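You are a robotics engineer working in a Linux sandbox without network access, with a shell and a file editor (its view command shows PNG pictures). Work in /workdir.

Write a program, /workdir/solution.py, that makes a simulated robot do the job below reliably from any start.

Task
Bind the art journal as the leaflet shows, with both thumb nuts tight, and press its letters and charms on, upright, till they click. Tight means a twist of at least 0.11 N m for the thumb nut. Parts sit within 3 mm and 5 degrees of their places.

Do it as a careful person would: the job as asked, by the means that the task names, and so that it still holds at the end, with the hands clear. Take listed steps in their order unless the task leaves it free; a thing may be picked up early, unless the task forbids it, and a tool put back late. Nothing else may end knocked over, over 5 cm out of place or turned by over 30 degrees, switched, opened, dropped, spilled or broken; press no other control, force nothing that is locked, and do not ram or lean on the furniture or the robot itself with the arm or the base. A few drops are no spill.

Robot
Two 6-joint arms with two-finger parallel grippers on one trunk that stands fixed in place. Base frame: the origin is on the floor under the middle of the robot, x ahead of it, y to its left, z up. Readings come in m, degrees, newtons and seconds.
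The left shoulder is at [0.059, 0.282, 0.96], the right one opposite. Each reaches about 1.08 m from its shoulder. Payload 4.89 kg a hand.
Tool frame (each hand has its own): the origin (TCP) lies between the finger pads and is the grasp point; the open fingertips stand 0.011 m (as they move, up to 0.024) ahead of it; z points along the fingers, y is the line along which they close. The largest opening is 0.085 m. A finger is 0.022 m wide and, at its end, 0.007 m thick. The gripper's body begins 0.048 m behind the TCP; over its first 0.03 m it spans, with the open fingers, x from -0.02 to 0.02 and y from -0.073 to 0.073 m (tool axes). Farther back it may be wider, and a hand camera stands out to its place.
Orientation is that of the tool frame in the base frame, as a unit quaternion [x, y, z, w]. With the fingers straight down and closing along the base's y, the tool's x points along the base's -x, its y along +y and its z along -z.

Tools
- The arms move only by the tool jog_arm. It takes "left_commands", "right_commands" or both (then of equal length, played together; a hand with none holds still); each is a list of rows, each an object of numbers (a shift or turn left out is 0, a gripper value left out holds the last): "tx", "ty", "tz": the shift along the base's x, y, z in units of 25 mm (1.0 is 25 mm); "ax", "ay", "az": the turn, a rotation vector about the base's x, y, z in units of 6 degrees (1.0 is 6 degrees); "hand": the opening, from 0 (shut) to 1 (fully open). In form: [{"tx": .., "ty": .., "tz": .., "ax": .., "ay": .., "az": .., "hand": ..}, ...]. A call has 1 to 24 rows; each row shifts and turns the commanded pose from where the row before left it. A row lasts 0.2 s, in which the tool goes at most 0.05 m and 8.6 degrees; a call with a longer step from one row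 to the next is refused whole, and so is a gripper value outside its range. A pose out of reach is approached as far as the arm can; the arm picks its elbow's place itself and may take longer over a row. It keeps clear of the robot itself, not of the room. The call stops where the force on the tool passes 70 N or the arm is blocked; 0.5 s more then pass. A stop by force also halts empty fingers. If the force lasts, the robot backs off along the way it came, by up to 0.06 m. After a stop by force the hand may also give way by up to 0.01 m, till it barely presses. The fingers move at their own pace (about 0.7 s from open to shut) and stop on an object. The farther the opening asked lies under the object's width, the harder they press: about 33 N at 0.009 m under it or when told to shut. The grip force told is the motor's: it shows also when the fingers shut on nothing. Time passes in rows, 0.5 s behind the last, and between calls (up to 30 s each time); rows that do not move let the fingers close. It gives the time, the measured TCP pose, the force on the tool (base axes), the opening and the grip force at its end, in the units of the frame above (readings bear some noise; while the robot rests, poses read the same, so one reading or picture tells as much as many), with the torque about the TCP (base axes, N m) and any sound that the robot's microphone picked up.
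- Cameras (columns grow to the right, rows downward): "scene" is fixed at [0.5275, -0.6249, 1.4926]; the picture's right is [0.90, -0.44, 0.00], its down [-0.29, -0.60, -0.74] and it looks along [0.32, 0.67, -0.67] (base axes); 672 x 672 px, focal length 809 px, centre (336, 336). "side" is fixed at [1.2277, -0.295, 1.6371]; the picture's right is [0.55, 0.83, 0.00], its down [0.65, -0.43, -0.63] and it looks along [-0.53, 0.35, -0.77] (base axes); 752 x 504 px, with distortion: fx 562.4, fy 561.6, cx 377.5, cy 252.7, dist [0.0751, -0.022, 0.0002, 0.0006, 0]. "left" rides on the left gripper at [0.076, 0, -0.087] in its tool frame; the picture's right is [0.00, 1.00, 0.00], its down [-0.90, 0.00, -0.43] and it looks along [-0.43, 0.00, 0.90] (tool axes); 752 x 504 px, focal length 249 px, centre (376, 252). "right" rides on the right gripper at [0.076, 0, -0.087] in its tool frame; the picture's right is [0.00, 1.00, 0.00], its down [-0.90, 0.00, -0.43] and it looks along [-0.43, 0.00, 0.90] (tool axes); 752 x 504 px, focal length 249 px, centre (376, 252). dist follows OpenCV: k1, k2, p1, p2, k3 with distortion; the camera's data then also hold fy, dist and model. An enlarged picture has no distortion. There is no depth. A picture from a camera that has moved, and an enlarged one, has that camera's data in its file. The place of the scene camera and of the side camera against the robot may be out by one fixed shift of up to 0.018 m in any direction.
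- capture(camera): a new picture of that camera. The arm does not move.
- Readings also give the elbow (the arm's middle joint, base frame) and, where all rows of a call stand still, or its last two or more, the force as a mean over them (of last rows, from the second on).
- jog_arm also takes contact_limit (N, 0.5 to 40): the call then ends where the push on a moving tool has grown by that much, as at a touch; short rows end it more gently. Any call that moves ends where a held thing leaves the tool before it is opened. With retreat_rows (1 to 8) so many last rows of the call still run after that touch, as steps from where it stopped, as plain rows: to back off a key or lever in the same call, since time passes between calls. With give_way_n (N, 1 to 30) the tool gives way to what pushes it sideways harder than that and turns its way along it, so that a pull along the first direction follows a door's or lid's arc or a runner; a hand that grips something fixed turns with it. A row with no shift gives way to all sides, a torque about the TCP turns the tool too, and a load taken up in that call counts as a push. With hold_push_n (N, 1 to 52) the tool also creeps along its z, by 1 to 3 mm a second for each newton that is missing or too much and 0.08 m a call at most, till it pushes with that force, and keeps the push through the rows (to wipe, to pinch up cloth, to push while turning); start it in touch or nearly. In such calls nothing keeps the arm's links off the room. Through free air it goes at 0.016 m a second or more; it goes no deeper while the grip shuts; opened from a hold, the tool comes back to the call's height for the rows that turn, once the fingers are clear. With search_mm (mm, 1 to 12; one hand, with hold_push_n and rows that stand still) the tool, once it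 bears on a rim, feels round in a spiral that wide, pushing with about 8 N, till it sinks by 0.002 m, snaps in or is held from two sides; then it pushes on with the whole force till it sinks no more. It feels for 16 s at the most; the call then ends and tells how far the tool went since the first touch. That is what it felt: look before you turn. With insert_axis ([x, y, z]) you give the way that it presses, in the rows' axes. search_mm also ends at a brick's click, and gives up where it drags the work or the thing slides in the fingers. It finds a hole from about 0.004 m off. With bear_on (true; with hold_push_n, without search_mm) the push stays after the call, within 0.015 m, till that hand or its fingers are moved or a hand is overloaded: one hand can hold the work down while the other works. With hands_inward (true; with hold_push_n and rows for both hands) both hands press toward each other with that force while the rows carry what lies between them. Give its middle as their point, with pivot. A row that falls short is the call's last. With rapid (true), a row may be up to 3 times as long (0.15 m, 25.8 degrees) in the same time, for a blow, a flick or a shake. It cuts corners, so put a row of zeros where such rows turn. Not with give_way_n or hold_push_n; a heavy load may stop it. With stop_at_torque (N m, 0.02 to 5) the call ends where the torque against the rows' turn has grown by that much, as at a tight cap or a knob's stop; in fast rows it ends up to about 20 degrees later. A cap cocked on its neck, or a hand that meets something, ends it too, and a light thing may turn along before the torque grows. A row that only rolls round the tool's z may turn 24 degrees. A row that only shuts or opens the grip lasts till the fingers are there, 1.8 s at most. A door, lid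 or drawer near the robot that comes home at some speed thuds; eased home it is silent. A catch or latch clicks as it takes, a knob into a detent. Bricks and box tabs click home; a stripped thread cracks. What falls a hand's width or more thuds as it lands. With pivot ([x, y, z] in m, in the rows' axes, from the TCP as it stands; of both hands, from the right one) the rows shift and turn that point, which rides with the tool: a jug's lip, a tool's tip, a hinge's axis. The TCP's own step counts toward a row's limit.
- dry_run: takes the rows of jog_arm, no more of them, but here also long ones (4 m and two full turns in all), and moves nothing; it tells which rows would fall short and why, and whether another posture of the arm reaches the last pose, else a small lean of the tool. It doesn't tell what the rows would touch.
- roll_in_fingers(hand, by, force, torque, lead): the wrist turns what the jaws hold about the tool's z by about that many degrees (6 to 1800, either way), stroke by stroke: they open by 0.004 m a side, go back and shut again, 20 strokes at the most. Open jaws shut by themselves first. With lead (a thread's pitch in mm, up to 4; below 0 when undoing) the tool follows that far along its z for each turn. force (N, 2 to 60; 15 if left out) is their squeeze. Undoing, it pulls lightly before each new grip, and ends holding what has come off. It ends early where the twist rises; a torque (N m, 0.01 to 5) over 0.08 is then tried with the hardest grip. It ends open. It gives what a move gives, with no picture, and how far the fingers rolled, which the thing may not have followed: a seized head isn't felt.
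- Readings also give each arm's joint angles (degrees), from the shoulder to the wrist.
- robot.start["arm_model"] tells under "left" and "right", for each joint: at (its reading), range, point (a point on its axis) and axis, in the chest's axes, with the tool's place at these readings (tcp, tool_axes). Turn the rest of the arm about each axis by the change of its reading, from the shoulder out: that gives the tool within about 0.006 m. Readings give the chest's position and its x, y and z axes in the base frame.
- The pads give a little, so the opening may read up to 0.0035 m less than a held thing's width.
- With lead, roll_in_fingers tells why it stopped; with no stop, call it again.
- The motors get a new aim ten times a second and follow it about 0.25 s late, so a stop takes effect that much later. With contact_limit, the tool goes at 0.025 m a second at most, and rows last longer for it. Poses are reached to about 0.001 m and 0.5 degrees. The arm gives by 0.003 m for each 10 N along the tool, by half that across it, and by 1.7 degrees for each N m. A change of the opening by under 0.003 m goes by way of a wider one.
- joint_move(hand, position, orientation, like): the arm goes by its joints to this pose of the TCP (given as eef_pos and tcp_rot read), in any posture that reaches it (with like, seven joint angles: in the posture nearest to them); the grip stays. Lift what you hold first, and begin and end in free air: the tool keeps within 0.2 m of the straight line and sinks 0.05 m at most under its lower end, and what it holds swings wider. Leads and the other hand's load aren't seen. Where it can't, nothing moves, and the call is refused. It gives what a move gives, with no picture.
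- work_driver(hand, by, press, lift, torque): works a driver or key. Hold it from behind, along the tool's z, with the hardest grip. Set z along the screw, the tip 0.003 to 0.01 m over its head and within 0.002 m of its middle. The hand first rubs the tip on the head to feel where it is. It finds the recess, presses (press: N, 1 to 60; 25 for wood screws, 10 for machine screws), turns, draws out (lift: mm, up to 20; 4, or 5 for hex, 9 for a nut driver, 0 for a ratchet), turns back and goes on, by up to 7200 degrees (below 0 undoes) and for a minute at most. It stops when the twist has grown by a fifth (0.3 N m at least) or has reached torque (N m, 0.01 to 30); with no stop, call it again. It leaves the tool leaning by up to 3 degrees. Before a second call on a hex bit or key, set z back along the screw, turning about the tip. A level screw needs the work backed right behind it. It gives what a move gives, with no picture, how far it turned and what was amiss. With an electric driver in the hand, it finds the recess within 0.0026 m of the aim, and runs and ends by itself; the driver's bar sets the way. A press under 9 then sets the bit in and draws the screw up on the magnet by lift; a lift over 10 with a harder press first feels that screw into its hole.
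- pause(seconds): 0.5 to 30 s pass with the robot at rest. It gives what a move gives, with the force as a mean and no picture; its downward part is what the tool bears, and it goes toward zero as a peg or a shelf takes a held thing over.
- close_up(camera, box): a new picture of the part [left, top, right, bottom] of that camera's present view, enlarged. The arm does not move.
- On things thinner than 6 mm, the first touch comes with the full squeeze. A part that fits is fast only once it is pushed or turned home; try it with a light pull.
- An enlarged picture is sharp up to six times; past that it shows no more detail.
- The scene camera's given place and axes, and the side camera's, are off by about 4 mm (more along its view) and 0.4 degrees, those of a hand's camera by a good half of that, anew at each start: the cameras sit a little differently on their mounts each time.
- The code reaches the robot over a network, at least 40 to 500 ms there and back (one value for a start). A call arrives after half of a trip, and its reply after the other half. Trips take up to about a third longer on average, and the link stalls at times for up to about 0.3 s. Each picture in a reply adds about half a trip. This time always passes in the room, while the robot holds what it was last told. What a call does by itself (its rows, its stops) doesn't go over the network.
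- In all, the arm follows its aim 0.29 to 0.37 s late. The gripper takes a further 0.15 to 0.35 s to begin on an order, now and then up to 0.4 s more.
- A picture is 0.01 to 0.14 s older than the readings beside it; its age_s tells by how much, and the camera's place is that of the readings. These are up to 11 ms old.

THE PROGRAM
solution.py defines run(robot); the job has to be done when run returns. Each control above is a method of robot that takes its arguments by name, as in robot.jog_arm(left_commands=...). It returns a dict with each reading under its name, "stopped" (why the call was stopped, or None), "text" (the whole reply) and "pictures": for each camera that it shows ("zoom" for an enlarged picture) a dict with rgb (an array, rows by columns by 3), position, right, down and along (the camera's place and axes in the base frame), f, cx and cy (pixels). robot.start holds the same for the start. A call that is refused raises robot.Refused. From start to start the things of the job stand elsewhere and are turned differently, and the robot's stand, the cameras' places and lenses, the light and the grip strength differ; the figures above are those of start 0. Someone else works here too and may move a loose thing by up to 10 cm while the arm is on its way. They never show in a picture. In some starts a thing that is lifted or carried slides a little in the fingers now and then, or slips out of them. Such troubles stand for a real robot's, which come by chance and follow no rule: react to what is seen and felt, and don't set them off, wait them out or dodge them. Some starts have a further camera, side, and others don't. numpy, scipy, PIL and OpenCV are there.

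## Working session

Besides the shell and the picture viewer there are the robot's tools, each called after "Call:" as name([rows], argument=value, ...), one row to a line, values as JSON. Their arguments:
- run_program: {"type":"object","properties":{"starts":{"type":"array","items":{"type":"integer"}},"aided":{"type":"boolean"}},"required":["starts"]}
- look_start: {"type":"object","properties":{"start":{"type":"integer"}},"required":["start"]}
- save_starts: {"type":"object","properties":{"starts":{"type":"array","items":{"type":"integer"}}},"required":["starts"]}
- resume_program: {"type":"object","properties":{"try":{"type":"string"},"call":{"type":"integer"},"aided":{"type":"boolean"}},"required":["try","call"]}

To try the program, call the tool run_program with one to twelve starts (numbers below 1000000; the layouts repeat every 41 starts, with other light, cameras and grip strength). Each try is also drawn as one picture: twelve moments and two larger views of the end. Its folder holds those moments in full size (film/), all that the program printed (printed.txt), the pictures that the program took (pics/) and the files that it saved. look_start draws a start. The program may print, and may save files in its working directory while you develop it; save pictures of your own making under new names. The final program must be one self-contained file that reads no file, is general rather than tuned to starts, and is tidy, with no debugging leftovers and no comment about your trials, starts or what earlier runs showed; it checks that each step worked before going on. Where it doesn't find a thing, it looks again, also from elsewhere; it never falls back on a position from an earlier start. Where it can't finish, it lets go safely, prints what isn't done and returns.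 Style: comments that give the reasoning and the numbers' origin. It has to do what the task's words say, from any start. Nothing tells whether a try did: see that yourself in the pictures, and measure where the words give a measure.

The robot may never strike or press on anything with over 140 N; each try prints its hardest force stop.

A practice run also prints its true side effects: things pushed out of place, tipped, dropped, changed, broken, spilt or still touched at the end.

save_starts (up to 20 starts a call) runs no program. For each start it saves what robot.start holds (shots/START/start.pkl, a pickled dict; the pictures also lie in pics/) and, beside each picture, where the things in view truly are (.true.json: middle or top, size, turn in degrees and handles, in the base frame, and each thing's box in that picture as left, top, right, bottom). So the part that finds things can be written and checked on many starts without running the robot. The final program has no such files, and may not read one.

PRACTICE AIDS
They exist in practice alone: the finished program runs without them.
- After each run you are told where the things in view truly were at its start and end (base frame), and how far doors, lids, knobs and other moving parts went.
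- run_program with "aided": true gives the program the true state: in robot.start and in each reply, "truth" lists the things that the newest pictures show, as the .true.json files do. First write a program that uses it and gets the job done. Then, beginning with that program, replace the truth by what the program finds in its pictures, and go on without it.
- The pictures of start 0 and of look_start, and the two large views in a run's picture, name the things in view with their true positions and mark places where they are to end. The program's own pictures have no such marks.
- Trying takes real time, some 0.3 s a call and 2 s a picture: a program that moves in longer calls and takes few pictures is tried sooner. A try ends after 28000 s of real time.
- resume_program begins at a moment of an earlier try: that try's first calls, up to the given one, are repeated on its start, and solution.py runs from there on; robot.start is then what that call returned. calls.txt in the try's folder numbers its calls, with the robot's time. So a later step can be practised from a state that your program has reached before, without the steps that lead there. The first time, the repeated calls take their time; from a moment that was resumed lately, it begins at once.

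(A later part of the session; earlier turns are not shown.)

```bash
cd /workdir && ls src tools exp && wc -l src/*.py
```

```text
exp:
full.py
geo.py
nut.py
old_pages.py
r1.py
stack.py
survey.py

src:
10_core.py
20_arm.py
30_calib.py
35_shapes.py
40_bench.py
45_kinds.py
48_finder.py
50_motion.py
55_survey.py
60_grasping.py
65_handling.py
70_fitting.py
80_job.py

tools:
__pycache__
ba.py
ba2.py
ba3.py
build.py
dbg.py
ed.py
ev.py
fake.py
lv.py
mont.py
mv.py
res.py
show.py
spy.py
truth.py
   183 src/10_core.py
   197 src/20_arm.py
    88 src/30_calib.py
   240 src/35_shapes.py
   129 src/40_bench.py
   159 src/45_kinds.py
   284 src/48_finder.py
    88 src/50_motion.py
   137 src/55_survey.py
   219 src/60_grasping.py
   239 src/65_handling.py
   380 src/70_fitting.py
    69 src/80_job.py
  2412 total
```

```bash
cd /workdir && cat src/80_job.py && cat src/70_fitting.py
```

```text
# ======================================================================
# The job
# ======================================================================

def clear_the_way(crew, bench):
    """Moves out the parts that the finished stack would shut in."""
    finished = Bench(bench.frame)
    finished.stack_top, finished.rack_unseen = POST_TIP, False
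    for _ in range(6):
        finished.loose = [part for part in bench.loose if part.kind in SHEETS]
        near = [part for part in bench.loose if part.kind in SMALL_KINDS
                and clearance(part.spheres(), [Pose()], bench.jig())[0] < 0.025]
        shut_in = [part for part in near if not best_grasp(crew, finished, part, roomy=True)]
        if not shut_in:
            return
        grasp = None if lying_on(bench, shut_in[0]) else best_grasp(crew, bench, shut_in[0])
        if grasp:
            restage(crew, bench, grasp)
        else:
            free_up(crew, bench, shut_in[0])


def recover(crew, bench, mishap):
    """Frees the hands and sees how things lie where the mishap was."""
    points = [mishap.point]
    for arm in (crew.left, crew.right):
        if arm.load and arm.load.kind not in SHEETS:
            points.append(set_down(arm, bench))
    if not crew.right.load:
        for point in points:
            look_round(crew, bench, np.r_[point[:2], bench.frame.p[2] + 0.01], 0.14)


def persist(crew, bench, step, *details):
    """Does a step of the job, beginning it anew after each mishap."""
    mishap = None
    for _ in range(8):
        try:
            if mishap:
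                recover(crew, bench, mishap)
            return step(crew, bench, *details)
        except Mishap as latest:
            print(f"Trying again: {latest}.")
            mishap = latest
    raise Trouble(str(mishap))


def bind_journal(crew, bench):
    persist(crew, bench, clear_the_way)
    for sheet, strip in zip(SHEETS, [STRIP] * len(PAGES) + [BAR]):
        persist(crew, bench, bind_sheet, sheet)
        persist(crew, bench, lay_strip, strip)
    for post in POSTS:
        persist(crew, bench, screw_nut, post)
    cover = persist(crew, bench, measure_cover)
    for ornament in ORNAMENTS:
        persist(crew, bench, press_ornament, cover, *ornament)


def run(robot):
    crew = Crew(robot)
    bench = survey(crew)
    try:
        bind_journal(crew, bench)
        print("The journal is bound and its letters and charms are on.")
    except Trouble as trouble:
        print(f"Stopped: {trouble}.")
    for arm in (crew.left, crew.right):
        park(arm, bench)
# ======================================================================
# Putting a held part into its seat
# ======================================================================

def held(arm):
    """The load, with its pose in the base frame."""
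    return arm.load.at(arm.pose @ arm.load.pose)


def from_the_side(arm):
    return arm.pose.R[2, 2] > -0.5


def measure_load(arm, bench, views):
    """Sees how the load sits in the fingers; it may have slid or turned
    between the pads. Gives how far (m) any of it is from where it was thought."""
    kind, before = arm.load.kind, held(arm)
    solids = bench.solids()
    scans = [Scan(view, solids) for view in views]
    pads = arm.load.pose.inverse() @ Pose(EZ * 0.015)
    # The hand's own picture hardly tells a shift along its line of sight.
    leeway = (3, 0.4, 0.7, 0.4, 1.5, 0.4) if all(view.arm is arm for view in views) else (4, 1, 4, 1, 5, 1)
    part = measure(kind, before.pose, scans, solids, leeway, pads)
    starts = [before.pose @ pads @ Pose(np.array([x, 0, z]) * MM, turn(EY, degrees)) @ pads.inverse()
              for x, z, degrees in itertools.product((-5, 0, 5), (-4, 0, 4, 8), range(-20, 21, 4))]
    for pose in climb(kind, scans, starts, 3, 0.4, np.array([1, 0.1, 1, 0.1, 1, 0.1]), pads)[:2]:
        other = measure(kind, pose, scans, solids, (4, 0.6, 4, 0.6, 5, 0.6), pads)
        if other.rank > part.rank + 0.06:
            part = other
    if part.support < 0.3:
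        raise Mishap(f"the {kind.name} does not show in the fingers", before.pose.p)
    arm.load = part.at(arm.pose.inverse() @ part.pose)
    return np.linalg.norm(part.pose(kind.probes) - before.pose(kind.probes), axis=1).max()


def watch_load(arm, bench, closely):
    """Measures the load with the camera that sees it best; closely, with both."""
    part, views = held(arm), []
    if closely or from_the_side(arm):
        beside = part.pose.p + bench.frame.R @ [-0.1, -0.17 * arm.side, 0.13] * (1.3 if part.kind in SHEETS else 1)
        eye = bench.at(*ABOVE_JOURNAL) if from_the_side(arm) else beside
        views.append(view_from(arm.other, bench, part.surroundings(0.012), eye))
    if closely or not from_the_side(arm):
        views.append(arm.look(part.surroundings(0.012)))
    return measure_load(arm, bench, views)


def hover_over(arm, bench, mouth, depth, closely):
    """Holds the load over the pose mouth, and makes sure that, as it now sits
    in the fingers, the hand can lower it from there by depth."""
    travel(arm, bench, mouth.shifted(6 * MM * EZ) @ arm.load.pose.inverse(), rest=2)
    if watch_load(arm, bench, closely) > 3 * MM and not closely and not from_the_side(arm):
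        watch_load(arm, bench, True)
    tool = mouth.shifted(-depth * EZ) @ arm.load.pose.inverse()
    if arm.slack(tool) < 2 * MM or clearance(hand_spheres(round(arm.opening / MM)), [tool], bench.solids())[0] < 0:
        raise Mishap(f"the {arm.load.kind.name} has slid too far in the fingers", mouth.p)


def align(arm, pose, about, within):
    """Brings the load to the pose. The arm's aim turns in half degrees, so
    straight moves then centre the point that matters."""
    arm.move(pose @ arm.load.pose.inverse(), step=0.02, rest=2)
    for _ in range(2):
        miss = (pose(about) - held(arm).pose(about)) * (1, 1, 0)
        if np.abs(miss).max() > within:
            arm.move(arm.pose.shifted(miss), rest=2)


def sunk(arm, mouth, about=np.zeros(3)):
    """How far the load is below the pose."""
    return (mouth(about) - held(arm).pose(about))[2]


def thread_on(arm, bench, mouth, depth, about=np.zeros(3)):
    """Lowers the load, by depth, onto the two posts, which it meets in the
    pose mouth. Their tips catch it from about a millimetre off. Where it
    stands on them instead, it looks again and then tries to each side."""
    sides = [(0, 0)] * 3 + [(1, 0), (-1, 0), (0, 1), (0, -1), (0, 0), (1, 1), (-1, -1), (1, -1), (-1, 1), (2, 0), (-2, 0)]
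    for attempt, side in enumerate(sides):
        if side == (0, 0):
            hover_over(arm, bench, mouth, depth, closely=attempt > 1)
        align(arm, mouth.shifted(np.r_[side, 3] * MM), about, 0.62 * MM)
        arm.move(arm.pose.shifted(-(depth + 3 * MM) * EZ), step=0.003, limit=3.5)
        if sunk(arm, mouth, about) > min(0.55 * depth, 4 * MM):
            return
        arm.move(arm.pose.shifted(EZ * (sunk(arm, mouth, about) + 6 * MM)), rest=1)
    raise Mishap(f"the {arm.load.kind.name} does not go onto the posts", mouth.p)


def feel_on(arm, bench, mouth, depth, force, is_on):
    """Lowers the load onto a post or a stud, which it meets in the pose
    mouth, and feels round for the hole till is_on says that it is on."""
    for attempt in range(4):
        hover_over(arm, bench, mouth, depth, closely=attempt > 0)
        align(arm, mouth.shifted(3 * MM * EZ), np.zeros(3), 0.8 * MM)
        arm.move(arm.pose.shifted(-(depth + 5 * MM) * EZ), step=0.003, limit=3)
        if not is_on():
            arm.jog([{}] * 2, hold_push_n=force, search_mm=3.5, insert_axis=[0, 0, -1])
        if not is_on() and sunk(arm, mouth) > depth / 2:
            arm.jog([{}] * 6, hold_push_n=1.7 * force)
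        # What does not come off with a light pull is fast, heard or not.
        if is_on() or not arm.move(arm.pose.shifted(EZ * (sunk(arm, mouth) + 6 * MM)), step=0.003, limit=6):
            return
    raise Mishap(f"the {arm.load.kind.name} does not go on", mouth.p)


def lower(arm, bench, opening, tool):
    """Goes down from the pose as far as the opened fingers will have room."""
    drops = np.arange(0, 60) * MM
    room = clearance(hand_spheres(round(opening / MM)), [tool.shifted(-drop * EZ) for drop in drops],
                     [solid for solid in bench.solids() if solid.name != "post"])
    arm.move(tool.shifted(-drops[max(0, np.argmax(np.r_[room, 0] < 2 * MM) - 1)] * EZ), step=0.005, limit=5)


def pat(arm, bench, part, force=8):
    """Presses on a part's middle with the shut fingertips. Gives how much
    higher (m) it lies than its pose says."""
    top = part.pose([0, 0, part.kind.size[2] / 2])
    yaw = round(arm.unwound(arm.pose)[1] / 180) * 180 if part.kind.long else 0
    for lean in (0, 6, 12, 18, 24, 30):
        axes = turn(np.cross(EZ, unit(arm.shoulder - top)), lean) @ hand_axes(yaw)
        # The lowest corner of the tips is what touches.
        corner = axes @ [PAD_HALF_WIDTH, 7 * MM, 0] * 0
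        tips = np.array([axes @ [x * PAD_HALF_WIDTH, y * 7 * MM, fingertip(0)] for x in (-1, 1) for y in (-1, 1)])
        touch = Pose(top - tips[tips[:, 2] < tips[:, 2].min() + 0.1 * MM].mean(0) * (0.5, 0.5, 1)
                     - axes[:, 2] * fingertip(0) * (0.5, 0.5, 0), axes)
        if arm.slack(touch.shifted(0.02 * EZ)) > 3 * MM:
            break
    travel(arm, bench, touch.shifted(0.012 * EZ), opening=0, rest=3)
    arm.move(touch.shifted(-4 * MM * EZ), step=0.005, limit=force)
    proud = (arm.pose.p - touch.p)[2]
    arm.move(arm.pose.shifted(EZ * (bench.at(0, 0, POST_TIP + 40) - arm.pose.p)[2]))
    return proud


def fell_into(bench, seated, height):
    """Whether a part like this one has by itself come to lie in its seat, or
    up to height over it. It then no longer counts as loose."""
    kind = seated.kind
    for part in bench.lying(kind):
        *aside, up = seated.pose.local(part.pose.p)
        askew = 0 if kind is NUT else wrapped(part.pose.yaw - seated.pose.yaw, 180 if kind.plain else 360)
        if np.abs(aside).max() < 3 * MM and -3 * MM < up < height and part.pose.tilt < 10 and abs(askew) < 4:
            bench.loose.remove(part)
            return True
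    return False


# ======================================================================
# Pages, cover, strips and bar
# ======================================================================

SPINE = np.array([0, POSTS[0][1], 0]) * MM
ABOVE_JOURNAL = (5, 35, 310)


def bind_sheet(crew, bench, kind):
    """Threads a page or the cover onto the posts."""
    half = kind.size[2] / MM / 2
    top = bench.stack_top + (0 if kind is PAGES[0] else STRIP.size[2] / MM) + 2 * half
    sheet = Part(kind, bench.level(0, 0, top - half))
    if not fell_into(bench, sheet, 6 * MM):
        arm = next((arm for arm in (crew.right, crew.left) if arm.load), None) or fetch(crew, bench, kind, [sheet.pose])
        thread_on(arm, bench, bench.level(0, 0, POST_TIP + half), 5 * MM, SPINE)
        # With its spine dipped it goes farther down the posts before the lower
        # finger meets the stack. It slides down the rest when it is let go.
        hinge = Pose(held(arm).pose(SPINE), bench.frame.R)
        opening = min(arm.opening + 8 * MM, FULL_OPENING)
        lower(arm, bench, opening, hinge @ Pose(R=turn(EX, -6 * from_the_side(arm))) @ hinge.inverse() @ arm.pose)
        arm.release(opening)
        back_off(arm)
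        if not from_the_side(arm) or arm is crew.left:
            park(arm, bench)
        view, solids = view_from(crew.left, bench, sheet.surroundings(0.012), bench.at(*ABOVE_JOURNAL)), bench.solids()
        seen = measure(kind, sheet.pose, [Scan(view, solids)], solids, (2, 2, 4, 3, 1, 1))
        if seen.support < 0.45 or seen.merit < 0.1 or np.abs((seen.pose(SPINE) - sheet.pose(SPINE))[:2]).max() > 2.5 * MM:
            raise Mishap(f"the {kind.name} is not on the posts", sheet.pose.p)
    bench.fitted.append(sheet)
    bench.stack_top, bench.on_top = top, sheet.boxes()[1:]


def lay_strip(crew, bench, kind):
    """Threads a spacer strip or the spine bar onto the posts and pats it down."""
    half = kind.size[2] / MM / 2
    strip = Part(kind, bench.level(0, POSTS[0][1], bench.stack_top + half))
    arm = crew.left
    if not fell_into(bench, strip, 6 * MM):
        seats = [bench.level(0, POSTS[0][1], POST_TIP - 8 + half, yaw) for yaw in (0, 180)]
        arm = fetch(crew, bench, kind, seats)
        opening = arm.opening + 6 * MM
        seat = serves(arm, bench, arm.load, arm.opening, seats) or seats[0]
        thread_on(arm, bench, seat.shifted(8 * MM * EZ), 7 * MM)
        lower(arm, bench, opening, arm.pose)
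        if watch_load(arm, bench, False) > 5 * MM:
            arm.move(arm.pose.shifted(EZ * (bench.at(0, 0, POST_TIP + 15) - held(arm).pose.p)[2]), step=0.01)
            raise Mishap(f"the {kind.name} stands on a post", seat.p)
        arm.release(opening)
        arm.move(arm.pose.shifted(0.02 * EZ))
    # The height at which it bears also tells that the sheet under it lies flat.
    if abs(pat(arm, bench, strip)) > 2 * MM and abs(pat(arm, bench, strip, 20)) > 2 * MM:
        raise Mishap(f"the {kind.name} does not lie flat on the stack", strip.pose.p)
    bench.fitted.append(strip)
    bench.on_top += strip.boxes()


# ======================================================================
# Thumb nuts
# ======================================================================

NUT_SINKS = 3.0         # mm that a nut drops over a post's tip before its thread bears
FREE_RUN = 1750         # degrees that it is sure to run from there: it has 4.3 mm to go, 0.8 mm a turn
TIGHT = 0.2             # N m; the task asks for 0.11, and a reading may be 0.05 out
NUT_OPENING = 0.027


def seated_nut(bench, post):
    """Tightening presses the stack together by about a millimetre."""
    return Part(NUT, bench.level(*post, bench.stack_top + (BAR.size[2] + NUT.size[2] / 2) / MM - 1))


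def swing(tool, axis, degrees, step):
    """Rows that turn the hand about the upright line through a point, and
    the pose in which they end."""
    count = max(1, math.ceil(abs(degrees) / step))
    places = [axis + turn(EZ, degrees * k / count) @ (tool.p - axis) for k in range(count + 1)]
    rows = [dict(zip(("tx", "ty", "tz", "az"), np.r_[(b - a) / ROW_SHIFT, degrees / count / ROW_TURN].tolist()))
            for a, b in zip(places, places[1:])]
    return rows, Pose(places[-1], turn(EZ, degrees) @ tool.R)


class Strokes:
    """The strokes with which a hand turns a nut on its post, from the yaw
    first to the yaw last. Where the post is too far off for an upright hand,
    the hand leans and goes round on a cone."""

    def __init__(self, arm, bench, post):
        self.arm = arm
        # Fingertips that rubbed on the bar would feel like a tight nut.
        self.tip = bench.at(*post, bench.stack_top + BAR.size[2] / MM + 3.5)
        solids = [solid for solid in bench.solids() if np.linalg.norm((solid.pose.p - self.tip)[:2]) > 5 * MM]
        yaws = arm.unwound(Pose(self.tip, DOWN))[1] + np.arange(200, -201, -5)
        for self.lean, least in ((0, 150), (5, 170), (8, 150), (12, 130), (16, 110), (20, 90), (24, 70), (28, 40)):
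            tools = [self.pose(yaw) for yaw in yaws]
            free = clearance(hand_spheres(round(NUT_OPENING / MM)), tools, solids) > 1.5 * MM
            free &= [arm.slack(tool) > 3 * MM and abs(arm.unwound(tool)[1] - yaw) < 5 for tool, yaw in zip(tools, yaws)]
            run = max((list(run) for ok, run in itertools.groupby(yaws, dict(zip(yaws, free)).get) if ok), key=len, default=[0])
            if run[0] - run[-1] >= least:
                # The last degrees are kept for trying the nut's twist.
                self.first, self.last = run[0], run[-1] + 5
                return
        raise Trouble("a thumb nut is out of reach")

    @property
    def yaw(self):
        return self.arm.unwound(self.arm.pose)[1]

    @property
    def fast(self):
        return MOST_TURN if self.lean else MOST_ROLL

    def pose(self, yaw):
        """The tool on the nut, the fingertips' lower corner at the height of tip."""
        axes, raised = hand_axes(yaw, self.lean), PAD_HALF_WIDTH * math.sin(math.radians(self.lean))
        return Pose(self.tip + EZ * raised - axes[:, 2] * fingertip(NUT.size[0]), axes)

    def regrip(self, yaw):
        """Lets go, swings to the yaw and grips anew."""
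        rows, end = swing(self.arm.pose, self.tip, yaw - self.yaw, self.fast)
        rows += self.arm.rows_through([self.pose(yaw)], 0.02, end)
        self.arm.jog([{"hand": NUT_OPENING / FULL_OPENING}] + rows + [{}, {"hand": 0}], give_way_n=30)
        if abs(self.arm.opening - NUT.size[0]) > 4 * MM:
            self.leave()
            raise Mishap("the thumb nut is not on its post", self.tip)

    def turn_to(self, yaw, step):
        """Tells whether the nut ran free. A light push follows the thread."""
        return self.arm.jog(swing(self.arm.pose, self.tip, yaw - self.yaw, step)[0], hold_push_n=2, stop_at_torque=TIGHT)

    def resists(self):
        """Winds the wrist up by degrees; tells whether the nut holds the twist."""
        for _ in range(5):
            self.arm.jog(swing(self.arm.pose, self.tip, -1.5, MOST_TURN)[0] + [{}, {}], give_way_n=30)
            if abs(self.arm.reading("wrist_torque")[2]) > TIGHT:
                return True
        return False

    def leave(self):
        self.arm.grip(NUT_OPENING)
        self.arm.move(self.arm.pose.shifted(0.03 * EZ))


def tighten(crew, bench, post, free_run=0):
    """Turns a nut down till it holds the twist; slowly after its free run."""
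    arm = crew.left
    strokes = Strokes(arm, bench, post)
    start = strokes.pose(np.clip(strokes.yaw, strokes.last, strokes.first))
    park(crew.right, bench)
    if np.linalg.norm(arm.pose.p - start.p) > 0.02:
        travel(arm, bench, start.shifted(0.025 * EZ), NUT_OPENING, rest=2)
    arm.move(start, step=0.01, limit=6)
    turned = 0
    while turned < 1.7 * FREE_RUN:
        strokes.regrip(strokes.first)
        slow = turned + strokes.first - strokes.last > free_run
        ran = strokes.turn_to(strokes.last, MOST_TURN if slow else strokes.fast)
        turned += max(strokes.first - strokes.yaw, 30)
        if not ran and strokes.resists():
            return strokes.leave()
    strokes.leave()
    raise Mishap("the thumb nut does not get tight", strokes.tip)


def screw_nut(crew, bench, post):
    """Sets a thumb nut on the post and screws it down."""
    nut, free_run = seated_nut(bench, post), 0
    if not fell_into(bench, nut, 7 * MM):
        seats = [bench.level(*post, POST_TIP + NUT.size[2] / MM / 2, yaw) for yaw in range(0, 360, 15)]
        arm = fetch(crew, bench, NUT, seats)
        mouth = serves(arm, bench, arm.load, arm.opening, seats) or seats[0]
        feel_on(arm, bench, mouth, NUT_SINKS * MM, 8, lambda: sunk(arm, mouth) > 0.7 * NUT_SINKS * MM)
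        # A short turn under a light push starts it straight in its thread.
        turns = [swing(arm.pose, nut.pose.p, degrees, MOST_TURN) for degrees in (-40, -25, -10)]
        arm.jog(next((rows for rows, end in turns if arm.slack(end) > 2 * MM), [{}]), hold_push_n=3)
        arm.release(NUT_OPENING)
        free_run = FREE_RUN
    tighten(crew, bench, post, free_run)
    if pat(crew.left, bench, nut) > 2.2 * MM:
        raise Trouble("a thumb nut jams before it is down on the bar")
    bench.fitted.append(nut)
    bench.on_top += nut.boxes()


# ======================================================================
# Letters and charms
# ======================================================================

def journal_views(crew, bench):
    park(crew.right, bench)
    points = Part(COVER, bench.level(0, 0, bench.stack_top)).surroundings(0.015)
    return [view_from(crew.left, bench, points, bench.at(*eye)) for eye in ((-20, 60, 290), (-120, -60, 260))]


def fitted_cover(bench):
    return next(part for part in bench.fitted if part.kind is COVER)


def measure_cover(crew, bench):
    """Finds the cover's true pose; its holes leave it some play on the posts."""
    cover = fitted_cover(bench)
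    solids = [solid for solid in bench.solids() if solid.name not in (COVER.name, "stack")]
    fit = fit_edges(COVER.edges, cover.pose, journal_views(crew, bench), (2, 1.3, 0.9, 0.7), (1, 1, 0.3, 0.3, 0.3, 1), solids)
    if fit.support > 0.4:
        cover.pose = fit.pose


def press_ornament(crew, bench, kind, x, y):
    """Presses a letter or a charm onto its stud till it clicks."""
    ornament = Part(kind, fitted_cover(bench).pose @ Pose([x * MM, y * MM, (COVER.size[2] + kind.size[2]) / 2]))
    if fell_into(bench, ornament, 3 * MM):
        if pat(crew.left, bench, ornament, 18) > 1.5 * MM:
            raise Mishap(f"the {kind.name} does not go home", ornament.pose.p)
    else:
        arm = fetch(crew, bench, kind, [ornament.pose])
        clicks = crew.clicks
        feel_on(arm, bench, ornament.pose.shifted(4 * MM * EZ), 4 * MM, 12, lambda: crew.clicks > clicks)
        arm.release(arm.opening + 5 * MM)
        back_off(arm, 0.03)
    bench.fitted.append(ornament)
    bench.on_top += ornament.boxes()


def inspect(crew, bench):
    """A last look that every letter and charm sits upright in its place."""
    views = journal_views(crew, bench)
    for part in bench.fitted[-len(ORNAMENTS):]:
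        solids = [solid for solid in bench.solids() if np.linalg.norm(solid.pose.p - part.pose.p) > 5 * MM]
        seen = measure(part.kind, part.pose, [Scan(view, solids) for view in views], solids)
        off = np.abs(seen.pose.offset_from(part.pose))
        if seen.merit < 0.15 or off[:3].max() > 3 * MM or off[5] > math.radians(5):
            raise Trouble(f"the {part.kind.name} does not show in its place")
```

```bash
cd /workdir && cat src/10_core.py src/20_arm.py src/30_calib.py
```

```text
import functools
import itertools
import math

import cv2
import numpy as np
from scipy.optimize import linear_sum_assignment
from scipy.sparse import coo_matrix
from scipy.sparse.csgraph import connected_components
from scipy.spatial.transform import Rotation

MM = 0.001
EX, EY, EZ = np.eye(3)


class Trouble(Exception):
    """A step has failed in a way that trying it again will not mend."""


class Mishap(Exception):
    """A try has gone wrong near a point; after a new look there it can be
    made again."""

    def __init__(self, text, point):
        super().__init__(text)
        self.point = point


# ======================================================================
# Geometry
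# ======================================================================

def unit(v):
    v = np.asarray(v, float)
    return v / np.maximum(np.linalg.norm(v, axis=-1, keepdims=True), 1e-12)


def turn(axis, degrees):
    """The rotation matrix for a turn about an axis."""
    return cv2.Rodrigues(unit(axis) * math.radians(degrees))[0]


def rotvec(matrix):
    return Rotation.from_matrix(matrix).as_rotvec()


def angle_between(a, b):
    return math.degrees(math.acos(np.clip(unit(a) @ unit(b), -1, 1)))


def wrapped(degrees, period=360):
    return (degrees + period / 2) % period - period / 2


def least_turn(a, b):
    """The smallest rotation that takes the direction a to b."""
    return turn(np.cross(a, b), angle_between(a, b))


def ball(middle, radius):
    """Some points on a ball."""
    return middle + radius * unit([way for way in itertools.product((-1, 0, 1), repeat=3) if any(way)])


class Pose:
    """A rigid frame: its origin p and the matrix R of its axes."""

    def __init__(self, p=(0, 0, 0), R=np.eye(3)):
        self.p, self.R = np.array(p, float), np.array(R, float)

    def __matmul__(self, other):
        return Pose(self(other.p), self.R @ other.R)

    def __call__(self, points):
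        return np.asarray(points, float) @ self.R.T + self.p

    def local(self, points):
        return (np.asarray(points, float) - self.p) @ self.R

    def inverse(self):
        return Pose(-self.p @ self.R, self.R.T)

    def shifted(self, by):
        return Pose(self.p + by, self.R)

    def nudged(self, step):
        """Shifted by step[:3] and turned by step[3:], in its own axes."""
        return self @ Pose(step[:3], cv2.Rodrigues(np.array(step[3:], float))[0])

    def offset_from(self, other):
        """The step with which other.nudged gives this pose."""
        return np.r_[other.local(self.p), rotvec(other.R.T @ self.R)]

    @property
    def tilt(self):
        return angle_between(self.R[:, 2], EZ)

    @property
    def yaw(self):
        level = least_turn(self.R[:, 2], EZ) @ self.R
        return math.degrees(math.atan2(level[1, 0], level[0, 0]))


# Fingers straight down, closing along y, the camera on the robot's side.
DOWN = np.diag([-1.0, 1.0, -1.0])


def hand_axes(yaw=0.0, pitch=0.0):
    """Tool axes: the fingers raised forward by pitch, then turned by yaw."""
    return turn(EZ, yaw) @ turn(EY, -pitch) @ DOWN


def lean_and_yaw(axes):
    """Splits tool axes into a turn about the vertical and a lean after it."""
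    lean = least_turn(-EZ, axes[:, 2])
    return rotvec(lean), Pose(R=lean.T @ axes @ DOWN).yaw


# ======================================================================
# Pictures
# ======================================================================

# The hand camera as the robot's description gives it: its place and axes in
# the tool frame, and its picture.
CAMERA = Pose([0.076, 0, -0.087], turn(EY, -25.45) @ turn(EZ, 90))
PICTURE_SIZE = np.array([752, 504])
FOCAL_LENGTH = 249.0


class View:
    """A picture and the pose of the camera that took it."""

    def __init__(self, picture):
        self.rgb = np.ascontiguousarray(picture["rgb"])
        self.f = picture["f"]
        # The given centre counts from the picture's edge, indices count from
        # the first pixel's middle.
        self.centre = np.array([picture["cx"], picture["cy"]]) - 0.5
        axes = np.array([picture[k] for k in ("right", "down", "along")]).T
        self.stated = Pose(picture["position"], Rotation.from_matrix(axes).as_matrix())
        self.pose = self.stated
        self.smooth = cv2.GaussianBlur(self.rgb, (0, 0), 0.7)
        # The arm that bore the camera, its tool's pose, and each hand that
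        # may show in the picture, as its pose and its opening.
        self.arm, self.tool, self.hands = None, None, []

    def project(self, points):
        local = self.pose.local(points)
        return local[..., :2] / np.maximum(local[..., 2:], 1e-3) * self.f + self.centre

    def rays(self, pixels):
        flat = (np.asarray(pixels, float) - self.centre) / self.f
        flat = np.concatenate([flat, np.ones(flat.shape[:-1] + (1,))], axis=-1)
        return unit(flat @ self.pose.R.T)

    def on_level(self, pixels, z):
        """Where the pixels' rays meet the height z."""
        rays = self.rays(pixels)
        return self.pose.p + rays * (z - self.pose.p[2]) / rays[..., 2:]

    def holds(self, pixels, margin=1):
        size = np.array(self.rgb.shape[1::-1])
        return np.all((pixels >= margin) & (pixels <= size - 1 - margin), axis=-1)


def sample(image, pixels):
    """The image's values at fractional pixels, in any array shape."""
    flat = np.asarray(pixels, np.float32).reshape(-1, 2)
    count = len(flat)
    # remap takes maps of at most 32767 a side, so fold the list into rows.
    width = min(max(count, 1), 1024)
    flat = np.resize(flat, (-(-max(count, 1) // width), width, 2))
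    values = cv2.remap(image, flat, None, cv2.INTER_LINEAR, borderMode=cv2.BORDER_REPLICATE)
    return values.reshape((-1,) + image.shape[2:])[:count].reshape(
        np.shape(pixels)[:-1] + image.shape[2:])


def meeting_point(origins, rays):
    """The point nearest to some rays, and how far the worst one misses it."""
    across = np.eye(3) - rays[:, :, None] * rays[:, None, :]
    point = np.linalg.lstsq(across.sum(0), np.einsum("nij,nj->i", across, origins), rcond=None)[0]
    miss = np.einsum("nij,nj->ni", across, point - origins)
    return point, np.linalg.norm(miss, axis=1).max()
# ======================================================================
# The arms
# ======================================================================

FULL_OPENING = 0.085
ROW_SHIFT, ROW_TURN = 0.025, 6.0     # the units of jog_arm's rows
MOST_ROWS = 24
MOST_TURN, MOST_ROLL = 8.0, 23.0     # degrees in a row: a little under what is allowed


def fingertip(opening):
    """How far the fingertips stand ahead of the TCP. They swing on 57 mm
    links; the numbers fit the stated 11 mm (open) and 24 mm (shut)."""
    return math.sqrt(0.05715 ** 2 - (opening / 2 - 0.0049) ** 2) - 0.0328


class Arm:
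    """One arm with its gripper and camera."""

    def __init__(self, crew, name):
        self.crew, self.robot, self.name = crew, crew.robot, name
        self.side = 1 if name == "left" else -1
        model = self.robot.start["arm_model"][name]
        joints = np.array(model["point"]) + self.robot.start["chest position"]
        across = unit(model["axis"][1])

        def length(a, b):
            return np.linalg.norm(np.cross(joints[a] - joints[b], across))

        self.shoulder = joints[0]
        self.upper, self.fore = length(1, 3), length(3, 4)
        self.link = np.linalg.norm((joints[6] - joints[5])[:2])
        self.inset = abs((joints[5] - joints[0]) @ across)
        self.hand = self.link + np.linalg.norm(np.array(model["tcp"]) - model["point"][6])
        self.limits = np.array(model["range"])
        # The camera's mount is known to some millimetres until calibrated.
        self.mount = CAMERA
        self.stated_mounts = []
        # The part in the fingers, with its pose in the tool frame.
        self.load = None

    # ---- readings ----------------------------------------------------

    def reading(self, key):
        return self.crew.readings[f"{self.name}_{key}"]

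    @property
    def other(self):
        return self.crew.right if self is self.crew.left else self.crew.left

    @property
    def pose(self):
        return Pose(self.reading("eef_pos"), Rotation.from_quat(self.reading("tcp_rot")).as_matrix())

    @property
    def opening(self):
        return self.reading("gripper_width")

    def spheres(self, *openings):
        """The hand at these openings, with its load, in the tool frame."""
        spheres = [hand_spheres(o) for o in {round(o / MM) for o in openings or (self.opening,)}]
        return np.vstack(spheres + ([self.load.spheres()] if self.load else []))

    def boxes(self):
        """Roughly, the room that the hand and its wrist take up."""
        return [Box(self.pose @ Pose(np.array(middle) * MM), np.array(size) * MM, "hand")
                for middle, size in (((0, 0, -25), (44, 146, 100)), ((18, 0, -200), (180, 130, 250)))]

    # ---- reach -------------------------------------------------------

    def slack(self, tool):
        """How much farther (m) the arm could stretch at this pose; below
        zero if the pose is out of reach in the elbow-up posture."""
        wrist = tool.p - self.hand * tool.R[:, 2] - self.shoulder
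        distance = math.hypot(wrist[0], wrist[1])
        if distance < 2 * self.inset:
            return -1.0
        heading = math.atan2(wrist[1], wrist[0]) + self.side * math.asin(self.inset / distance)
        ahead = np.array([math.cos(heading), math.sin(heading), 0])
        forward, downward = tool.R[:, 2] @ ahead, -tool.R[2, 2]
        if math.hypot(forward, downward) < 0.4:
            return -1.0     # near the wrist's singularity
        pitch = math.atan2(forward, downward)
        out = wrist @ ahead - self.link * math.cos(pitch)
        up = wrist[2] - self.link * math.sin(pitch)
        span = math.hypot(out, up)
        slack = self.upper + self.fore - span
        if slack <= 0:
            return slack
        elbow = math.acos((span ** 2 - self.upper ** 2 - self.fore ** 2) / (2 * self.upper * self.fore))
        shoulder = math.atan2(out, up) - math.atan2(
            self.fore * math.sin(elbow), self.upper + self.fore * math.cos(elbow))
        link = ahead * math.cos(pitch) + EZ * math.sin(pitch)
        roll = math.atan2(link @ tool.R[:, 1], -link @ tool.R[:, 0])
        angles = np.degrees([shoulder, elbow, shoulder + elbow + pitch, roll])
        limits = self.limits[[1, 3, 4, 6]]
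        if np.any(angles < limits[:, 0] + 3) or np.any(angles > limits[:, 1] - 3):
            return -1.0
        return slack

    def unwound(self, tool):
        """The pose's lean and yaw, the yaw counted as the wrist can roll."""
        lean, yaw = lean_and_yaw(tool.R)
        wrist = tool.p - self.hand * tool.R[:, 2] - self.shoulder
        heading = math.degrees(math.atan2(wrist[1], wrist[0]) + self.side * math.asin(
            min(1.0, self.inset / math.hypot(wrist[0], wrist[1]))))
        return lean, heading + wrapped(yaw - heading)

    # ---- moving ------------------------------------------------------

    def jog(self, rows, **options):
        """Plays rows; tells whether they ran to their end."""
        for first in range(0, len(rows), MOST_ROWS):
            chunk = {f"{self.name}_commands": rows[first:first + MOST_ROWS]}
            try:
                stopped = self.crew.note(self.robot.jog_arm(**chunk, **options))["stopped"]
            except self.robot.Refused as refusal:
                raise Mishap(f"a move was refused ({refusal})", self.pose.p) from refusal
            if self.load and (self.opening < 0.8 * MM or "left the tool" in (stopped or "")):
                load, self.load = self.load, None
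                raise Mishap(f"the {load.kind.name} slipped out of the fingers", (self.pose @ load.pose).p)
            if stopped:
                return False
        return True

    def rows_through(self, poses, step, start=None):
        """Rows for straight lines through the poses."""
        rows, last = [], start or self.pose
        for goal in poses:
            (lean0, yaw0), (lean1, yaw1) = self.unwound(last), self.unwound(goal)
            swing = math.hypot(yaw1 - yaw0, math.degrees(np.linalg.norm(lean1 - lean0)))
            count = max(1, math.ceil(max(np.linalg.norm(goal.p - last.p) / step, 1.05 * swing / MOST_TURN)))
            shift, axes = (goal.p - last.p) / count / ROW_SHIFT, last.R
            for part in np.arange(1, count + 1) / count:
                lean = cv2.Rodrigues(lean0 + part * (lean1 - lean0))[0]
                then = lean @ hand_axes(yaw0 + part * (yaw1 - yaw0))
                spin = np.degrees(rotvec(then @ axes.T)) / ROW_TURN
                rows.append(dict(zip(("tx", "ty", "tz", "ax", "ay", "az"), np.r_[shift, spin].tolist())))
                axes = then
            last = goal
        return rows

    def move(self, *poses, step=0.04, opening=None, limit=None, rest=0):
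        """Moves through the poses; with limit (N), only until a touch. Tells
        whether it got there. Giving way at 30 N spares the work if anything
        is in the way, and such calls land truer than plain ones."""
        goal, here = poses[-1], self.pose
        # The arm's aim moves in whole millimetres.
        goal = Pose(here.p + np.round((goal.p - here.p) / MM) * MM, goal.R)
        rows = self.rows_through(poses[:-1] + (goal,), step) + [{} for _ in range(rest)]
        if opening is not None:
            rows[0]["hand"] = opening / FULL_OPENING
        options = {"give_way_n": 30}
        if limit:
            options["contact_limit"] = limit
        return self.jog(rows, **options)

    def grip(self, opening):
        self.jog([{"hand": opening / FULL_OPENING}, {}])

    def release(self, opening):
        self.load = None
        self.grip(opening)

    # ---- seeing ------------------------------------------------------

    def look(self, points):
        """An enlarged picture that takes in the points."""
        local = (self.pose @ self.mount).local(points)
        pixels = local[:, :2] / np.maximum(local[:, 2:], 0.01) * FOCAL_LENGTH + PICTURE_SIZE / 2
        low, high = (np.clip(corner, 0, PICTURE_SIZE) for corner in (pixels.min(0), pixels.max(0)))
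        half = PICTURE_SIZE / 2 * np.clip(((high - low) / PICTURE_SIZE).max(), 1 / 6, 1 / 1.25)
        middle = np.clip((low + high) / 2, half, PICTURE_SIZE - half)
        box = np.round(np.r_[middle - half, middle + half]).astype(int).tolist()
        view = View(self.robot.close_up(camera=self.name, box=box)["pictures"]["zoom"])
        # The tool's position reads truer than the camera's, and the camera's
        # axes finer than the tool's, so each gives its better half.
        self.stated_mounts.append(self.pose.R.T @ view.stated.R)
        stated = Rotation.from_matrix(self.stated_mounts).mean().as_matrix()
        view.arm, view.tool = self, Pose(self.pose.p, view.stated.R @ stated.T)
        view.pose = view.tool @ self.mount
        view.hands = [(arm.pose, arm.opening) for arm in (self, self.other)]
        return view


class Crew:
    """Both arms, and the newest readings."""

    def __init__(self, robot):
        self.robot, self.readings = robot, robot.start
        self.clicks = 0
        self.left, self.right = Arm(self, "left"), Arm(self, "right")

    def note(self, reply):
        self.readings = reply
        self.clicks += any(sound in str(reply.get("heard")) for sound in ("snap", "click"))
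        return reply
# ======================================================================
# Calibrating the hand cameras
# ======================================================================

def feature_tracks(views):
    """Features found again in three or more views. Gives, for each sighting,
    its view's number, its ray in camera axes and its feature's number."""
    sift = cv2.SIFT_create(1800, contrastThreshold=0.02, enable_precise_upscale=True)
    owner, rays, marks = [], [], []
    for number, view in enumerate(views):
        points, found = sift.detectAndCompute(cv2.cvtColor(view.rgb, cv2.COLOR_RGB2GRAY), None)
        marks.append(found if len(points) > 2 else np.zeros((0, 128), np.float32))
        owner += [number] * len(marks[-1])
        rays += [view.rays(point.pt) for point in points[:len(marks[-1])]]
    owner, rays = np.array(owner, int), np.reshape(rays, (-1, 3))
    first = np.searchsorted(owner, np.arange(len(views)))
    origins = np.array([view.pose.p for view in views])[owner]
    links = []
    # Views that look at places far apart share nothing.
    targets = [view.pose([0, 0, 0.3]) for view in views]
    for a, b in itertools.combinations(np.unique(owner), 2):
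        if np.linalg.norm(targets[a] - targets[b]) > 0.27:
            continue
        for best, second in cv2.BFMatcher().knnMatch(marks[a], marks[b], k=2):
            if best.distance < 0.8 * second.distance:
                i, j = first[a] + best.queryIdx, first[b] + best.trainIdx
                # Even with the mount as stated, true rays pass within some mm.
                if abs(unit(np.cross(rays[i], rays[j])) @ (origins[i] - origins[j])) < 7 * MM:
                    links.append((i, j))
    graph = coo_matrix((np.ones(len(links)), np.reshape(links, (-1, 2)).T), shape=(len(owner),) * 2)
    group = connected_components(graph, directed=False)[1]
    kept = []
    for label in np.flatnonzero(np.bincount(group) >= 3):
        members = np.flatnonzero(group == label)
        point, miss = meeting_point(origins[members], rays[members])
        # Nearer than 0.14 m is the gripper itself.
        if (len(set(owner[members])) == len(members) and miss < 7 * MM
                and np.linalg.norm(point - origins[members], axis=1).min() > 0.14):
            kept += [(member, label) for member in members]
    members, labels = np.reshape(kept, (-1, 2)).astype(int).T
    axes = np.array([view.pose.R for view in views])[owner[members]]
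    return (owner[members], np.einsum("nji,nj->ni", axes, rays[members]),
            np.unique(labels, return_inverse=True)[1])


def calibrate(views):
    """Finds the cameras' true mounts: those for which the rays to the same
    features, seen from differently turned poses, meet. Tells whether the
    pictures were enough for it."""
    owner, rays, feature = feature_tracks(views)
    arms = list(dict.fromkeys(view.arm for view in views))
    if min(sum(views[k].arm is arm for k in owner) for arm in arms) < 100:
        return False
    # A mount is stated to be off by some 2 mm and a quarter of a degree, and
    # each view's position reading by 0.15 mm.
    spread = np.r_[([3 * MM] * 3 + [math.radians(0.3)] * 3) * len(arms), [0.15 * MM] * 3 * len(views)]
    weight = np.ones(len(owner))
    gather = coo_matrix((weight, (feature, np.arange(len(owner))))).tocsr()

    def mounts(step):
        return {arm: arm.mount.nudged(step[6 * k:6 * k + 6]) for k, arm in enumerate(arms)}

    def misses(step):
        """How far (mm) each ray passes its feature's best point."""
        mount = mounts(step)
        poses = [view.tool @ mount[view.arm] for view in views]
        origins = (np.array([pose.p for pose in poses]) + step[6 * len(arms):].reshape(-1, 3))[owner, :, None]
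        along = np.einsum("nij,nj->ni", np.array([pose.R for pose in poses])[owner], rays)
        across = np.eye(3) - along[:, :, None] * along[:, None, :]
        weighted = across * weight[:, None, None]
        points = np.linalg.solve((gather @ weighted.reshape(-1, 9)).reshape(-1, 3, 3),
                                 (gather @ (weighted @ origins)[..., 0])[..., None])
        return (across @ (points[feature] - origins))[..., 0] / MM

    step = np.zeros(len(spread))
    for scale in (2.0, 1.0, 0.5, 0.3, 0.2, 0.15, 0.15, 0.15):
        now = misses(step)
        weight = 1 / (1 + (now ** 2).sum(1) / scale ** 2)
        now, trust = misses(step), np.sqrt(weight)[:, None] / 0.2
        slopes = np.array([((misses(step + 0.01 * nudge) - now) * trust).ravel() / 0.01 for nudge in np.diag(spread)])
        step -= spread * np.linalg.solve(slopes @ slopes.T + np.eye(len(step)), slopes @ (now * trust).ravel() + step / spread)
    if np.median(np.linalg.norm(misses(step), axis=1)) > 0.4:
        return False
    for arm, mount in mounts(step).items():
        arm.mount = mount
    for view in views:
        view.pose = view.tool @ view.arm.mount
    return True
```

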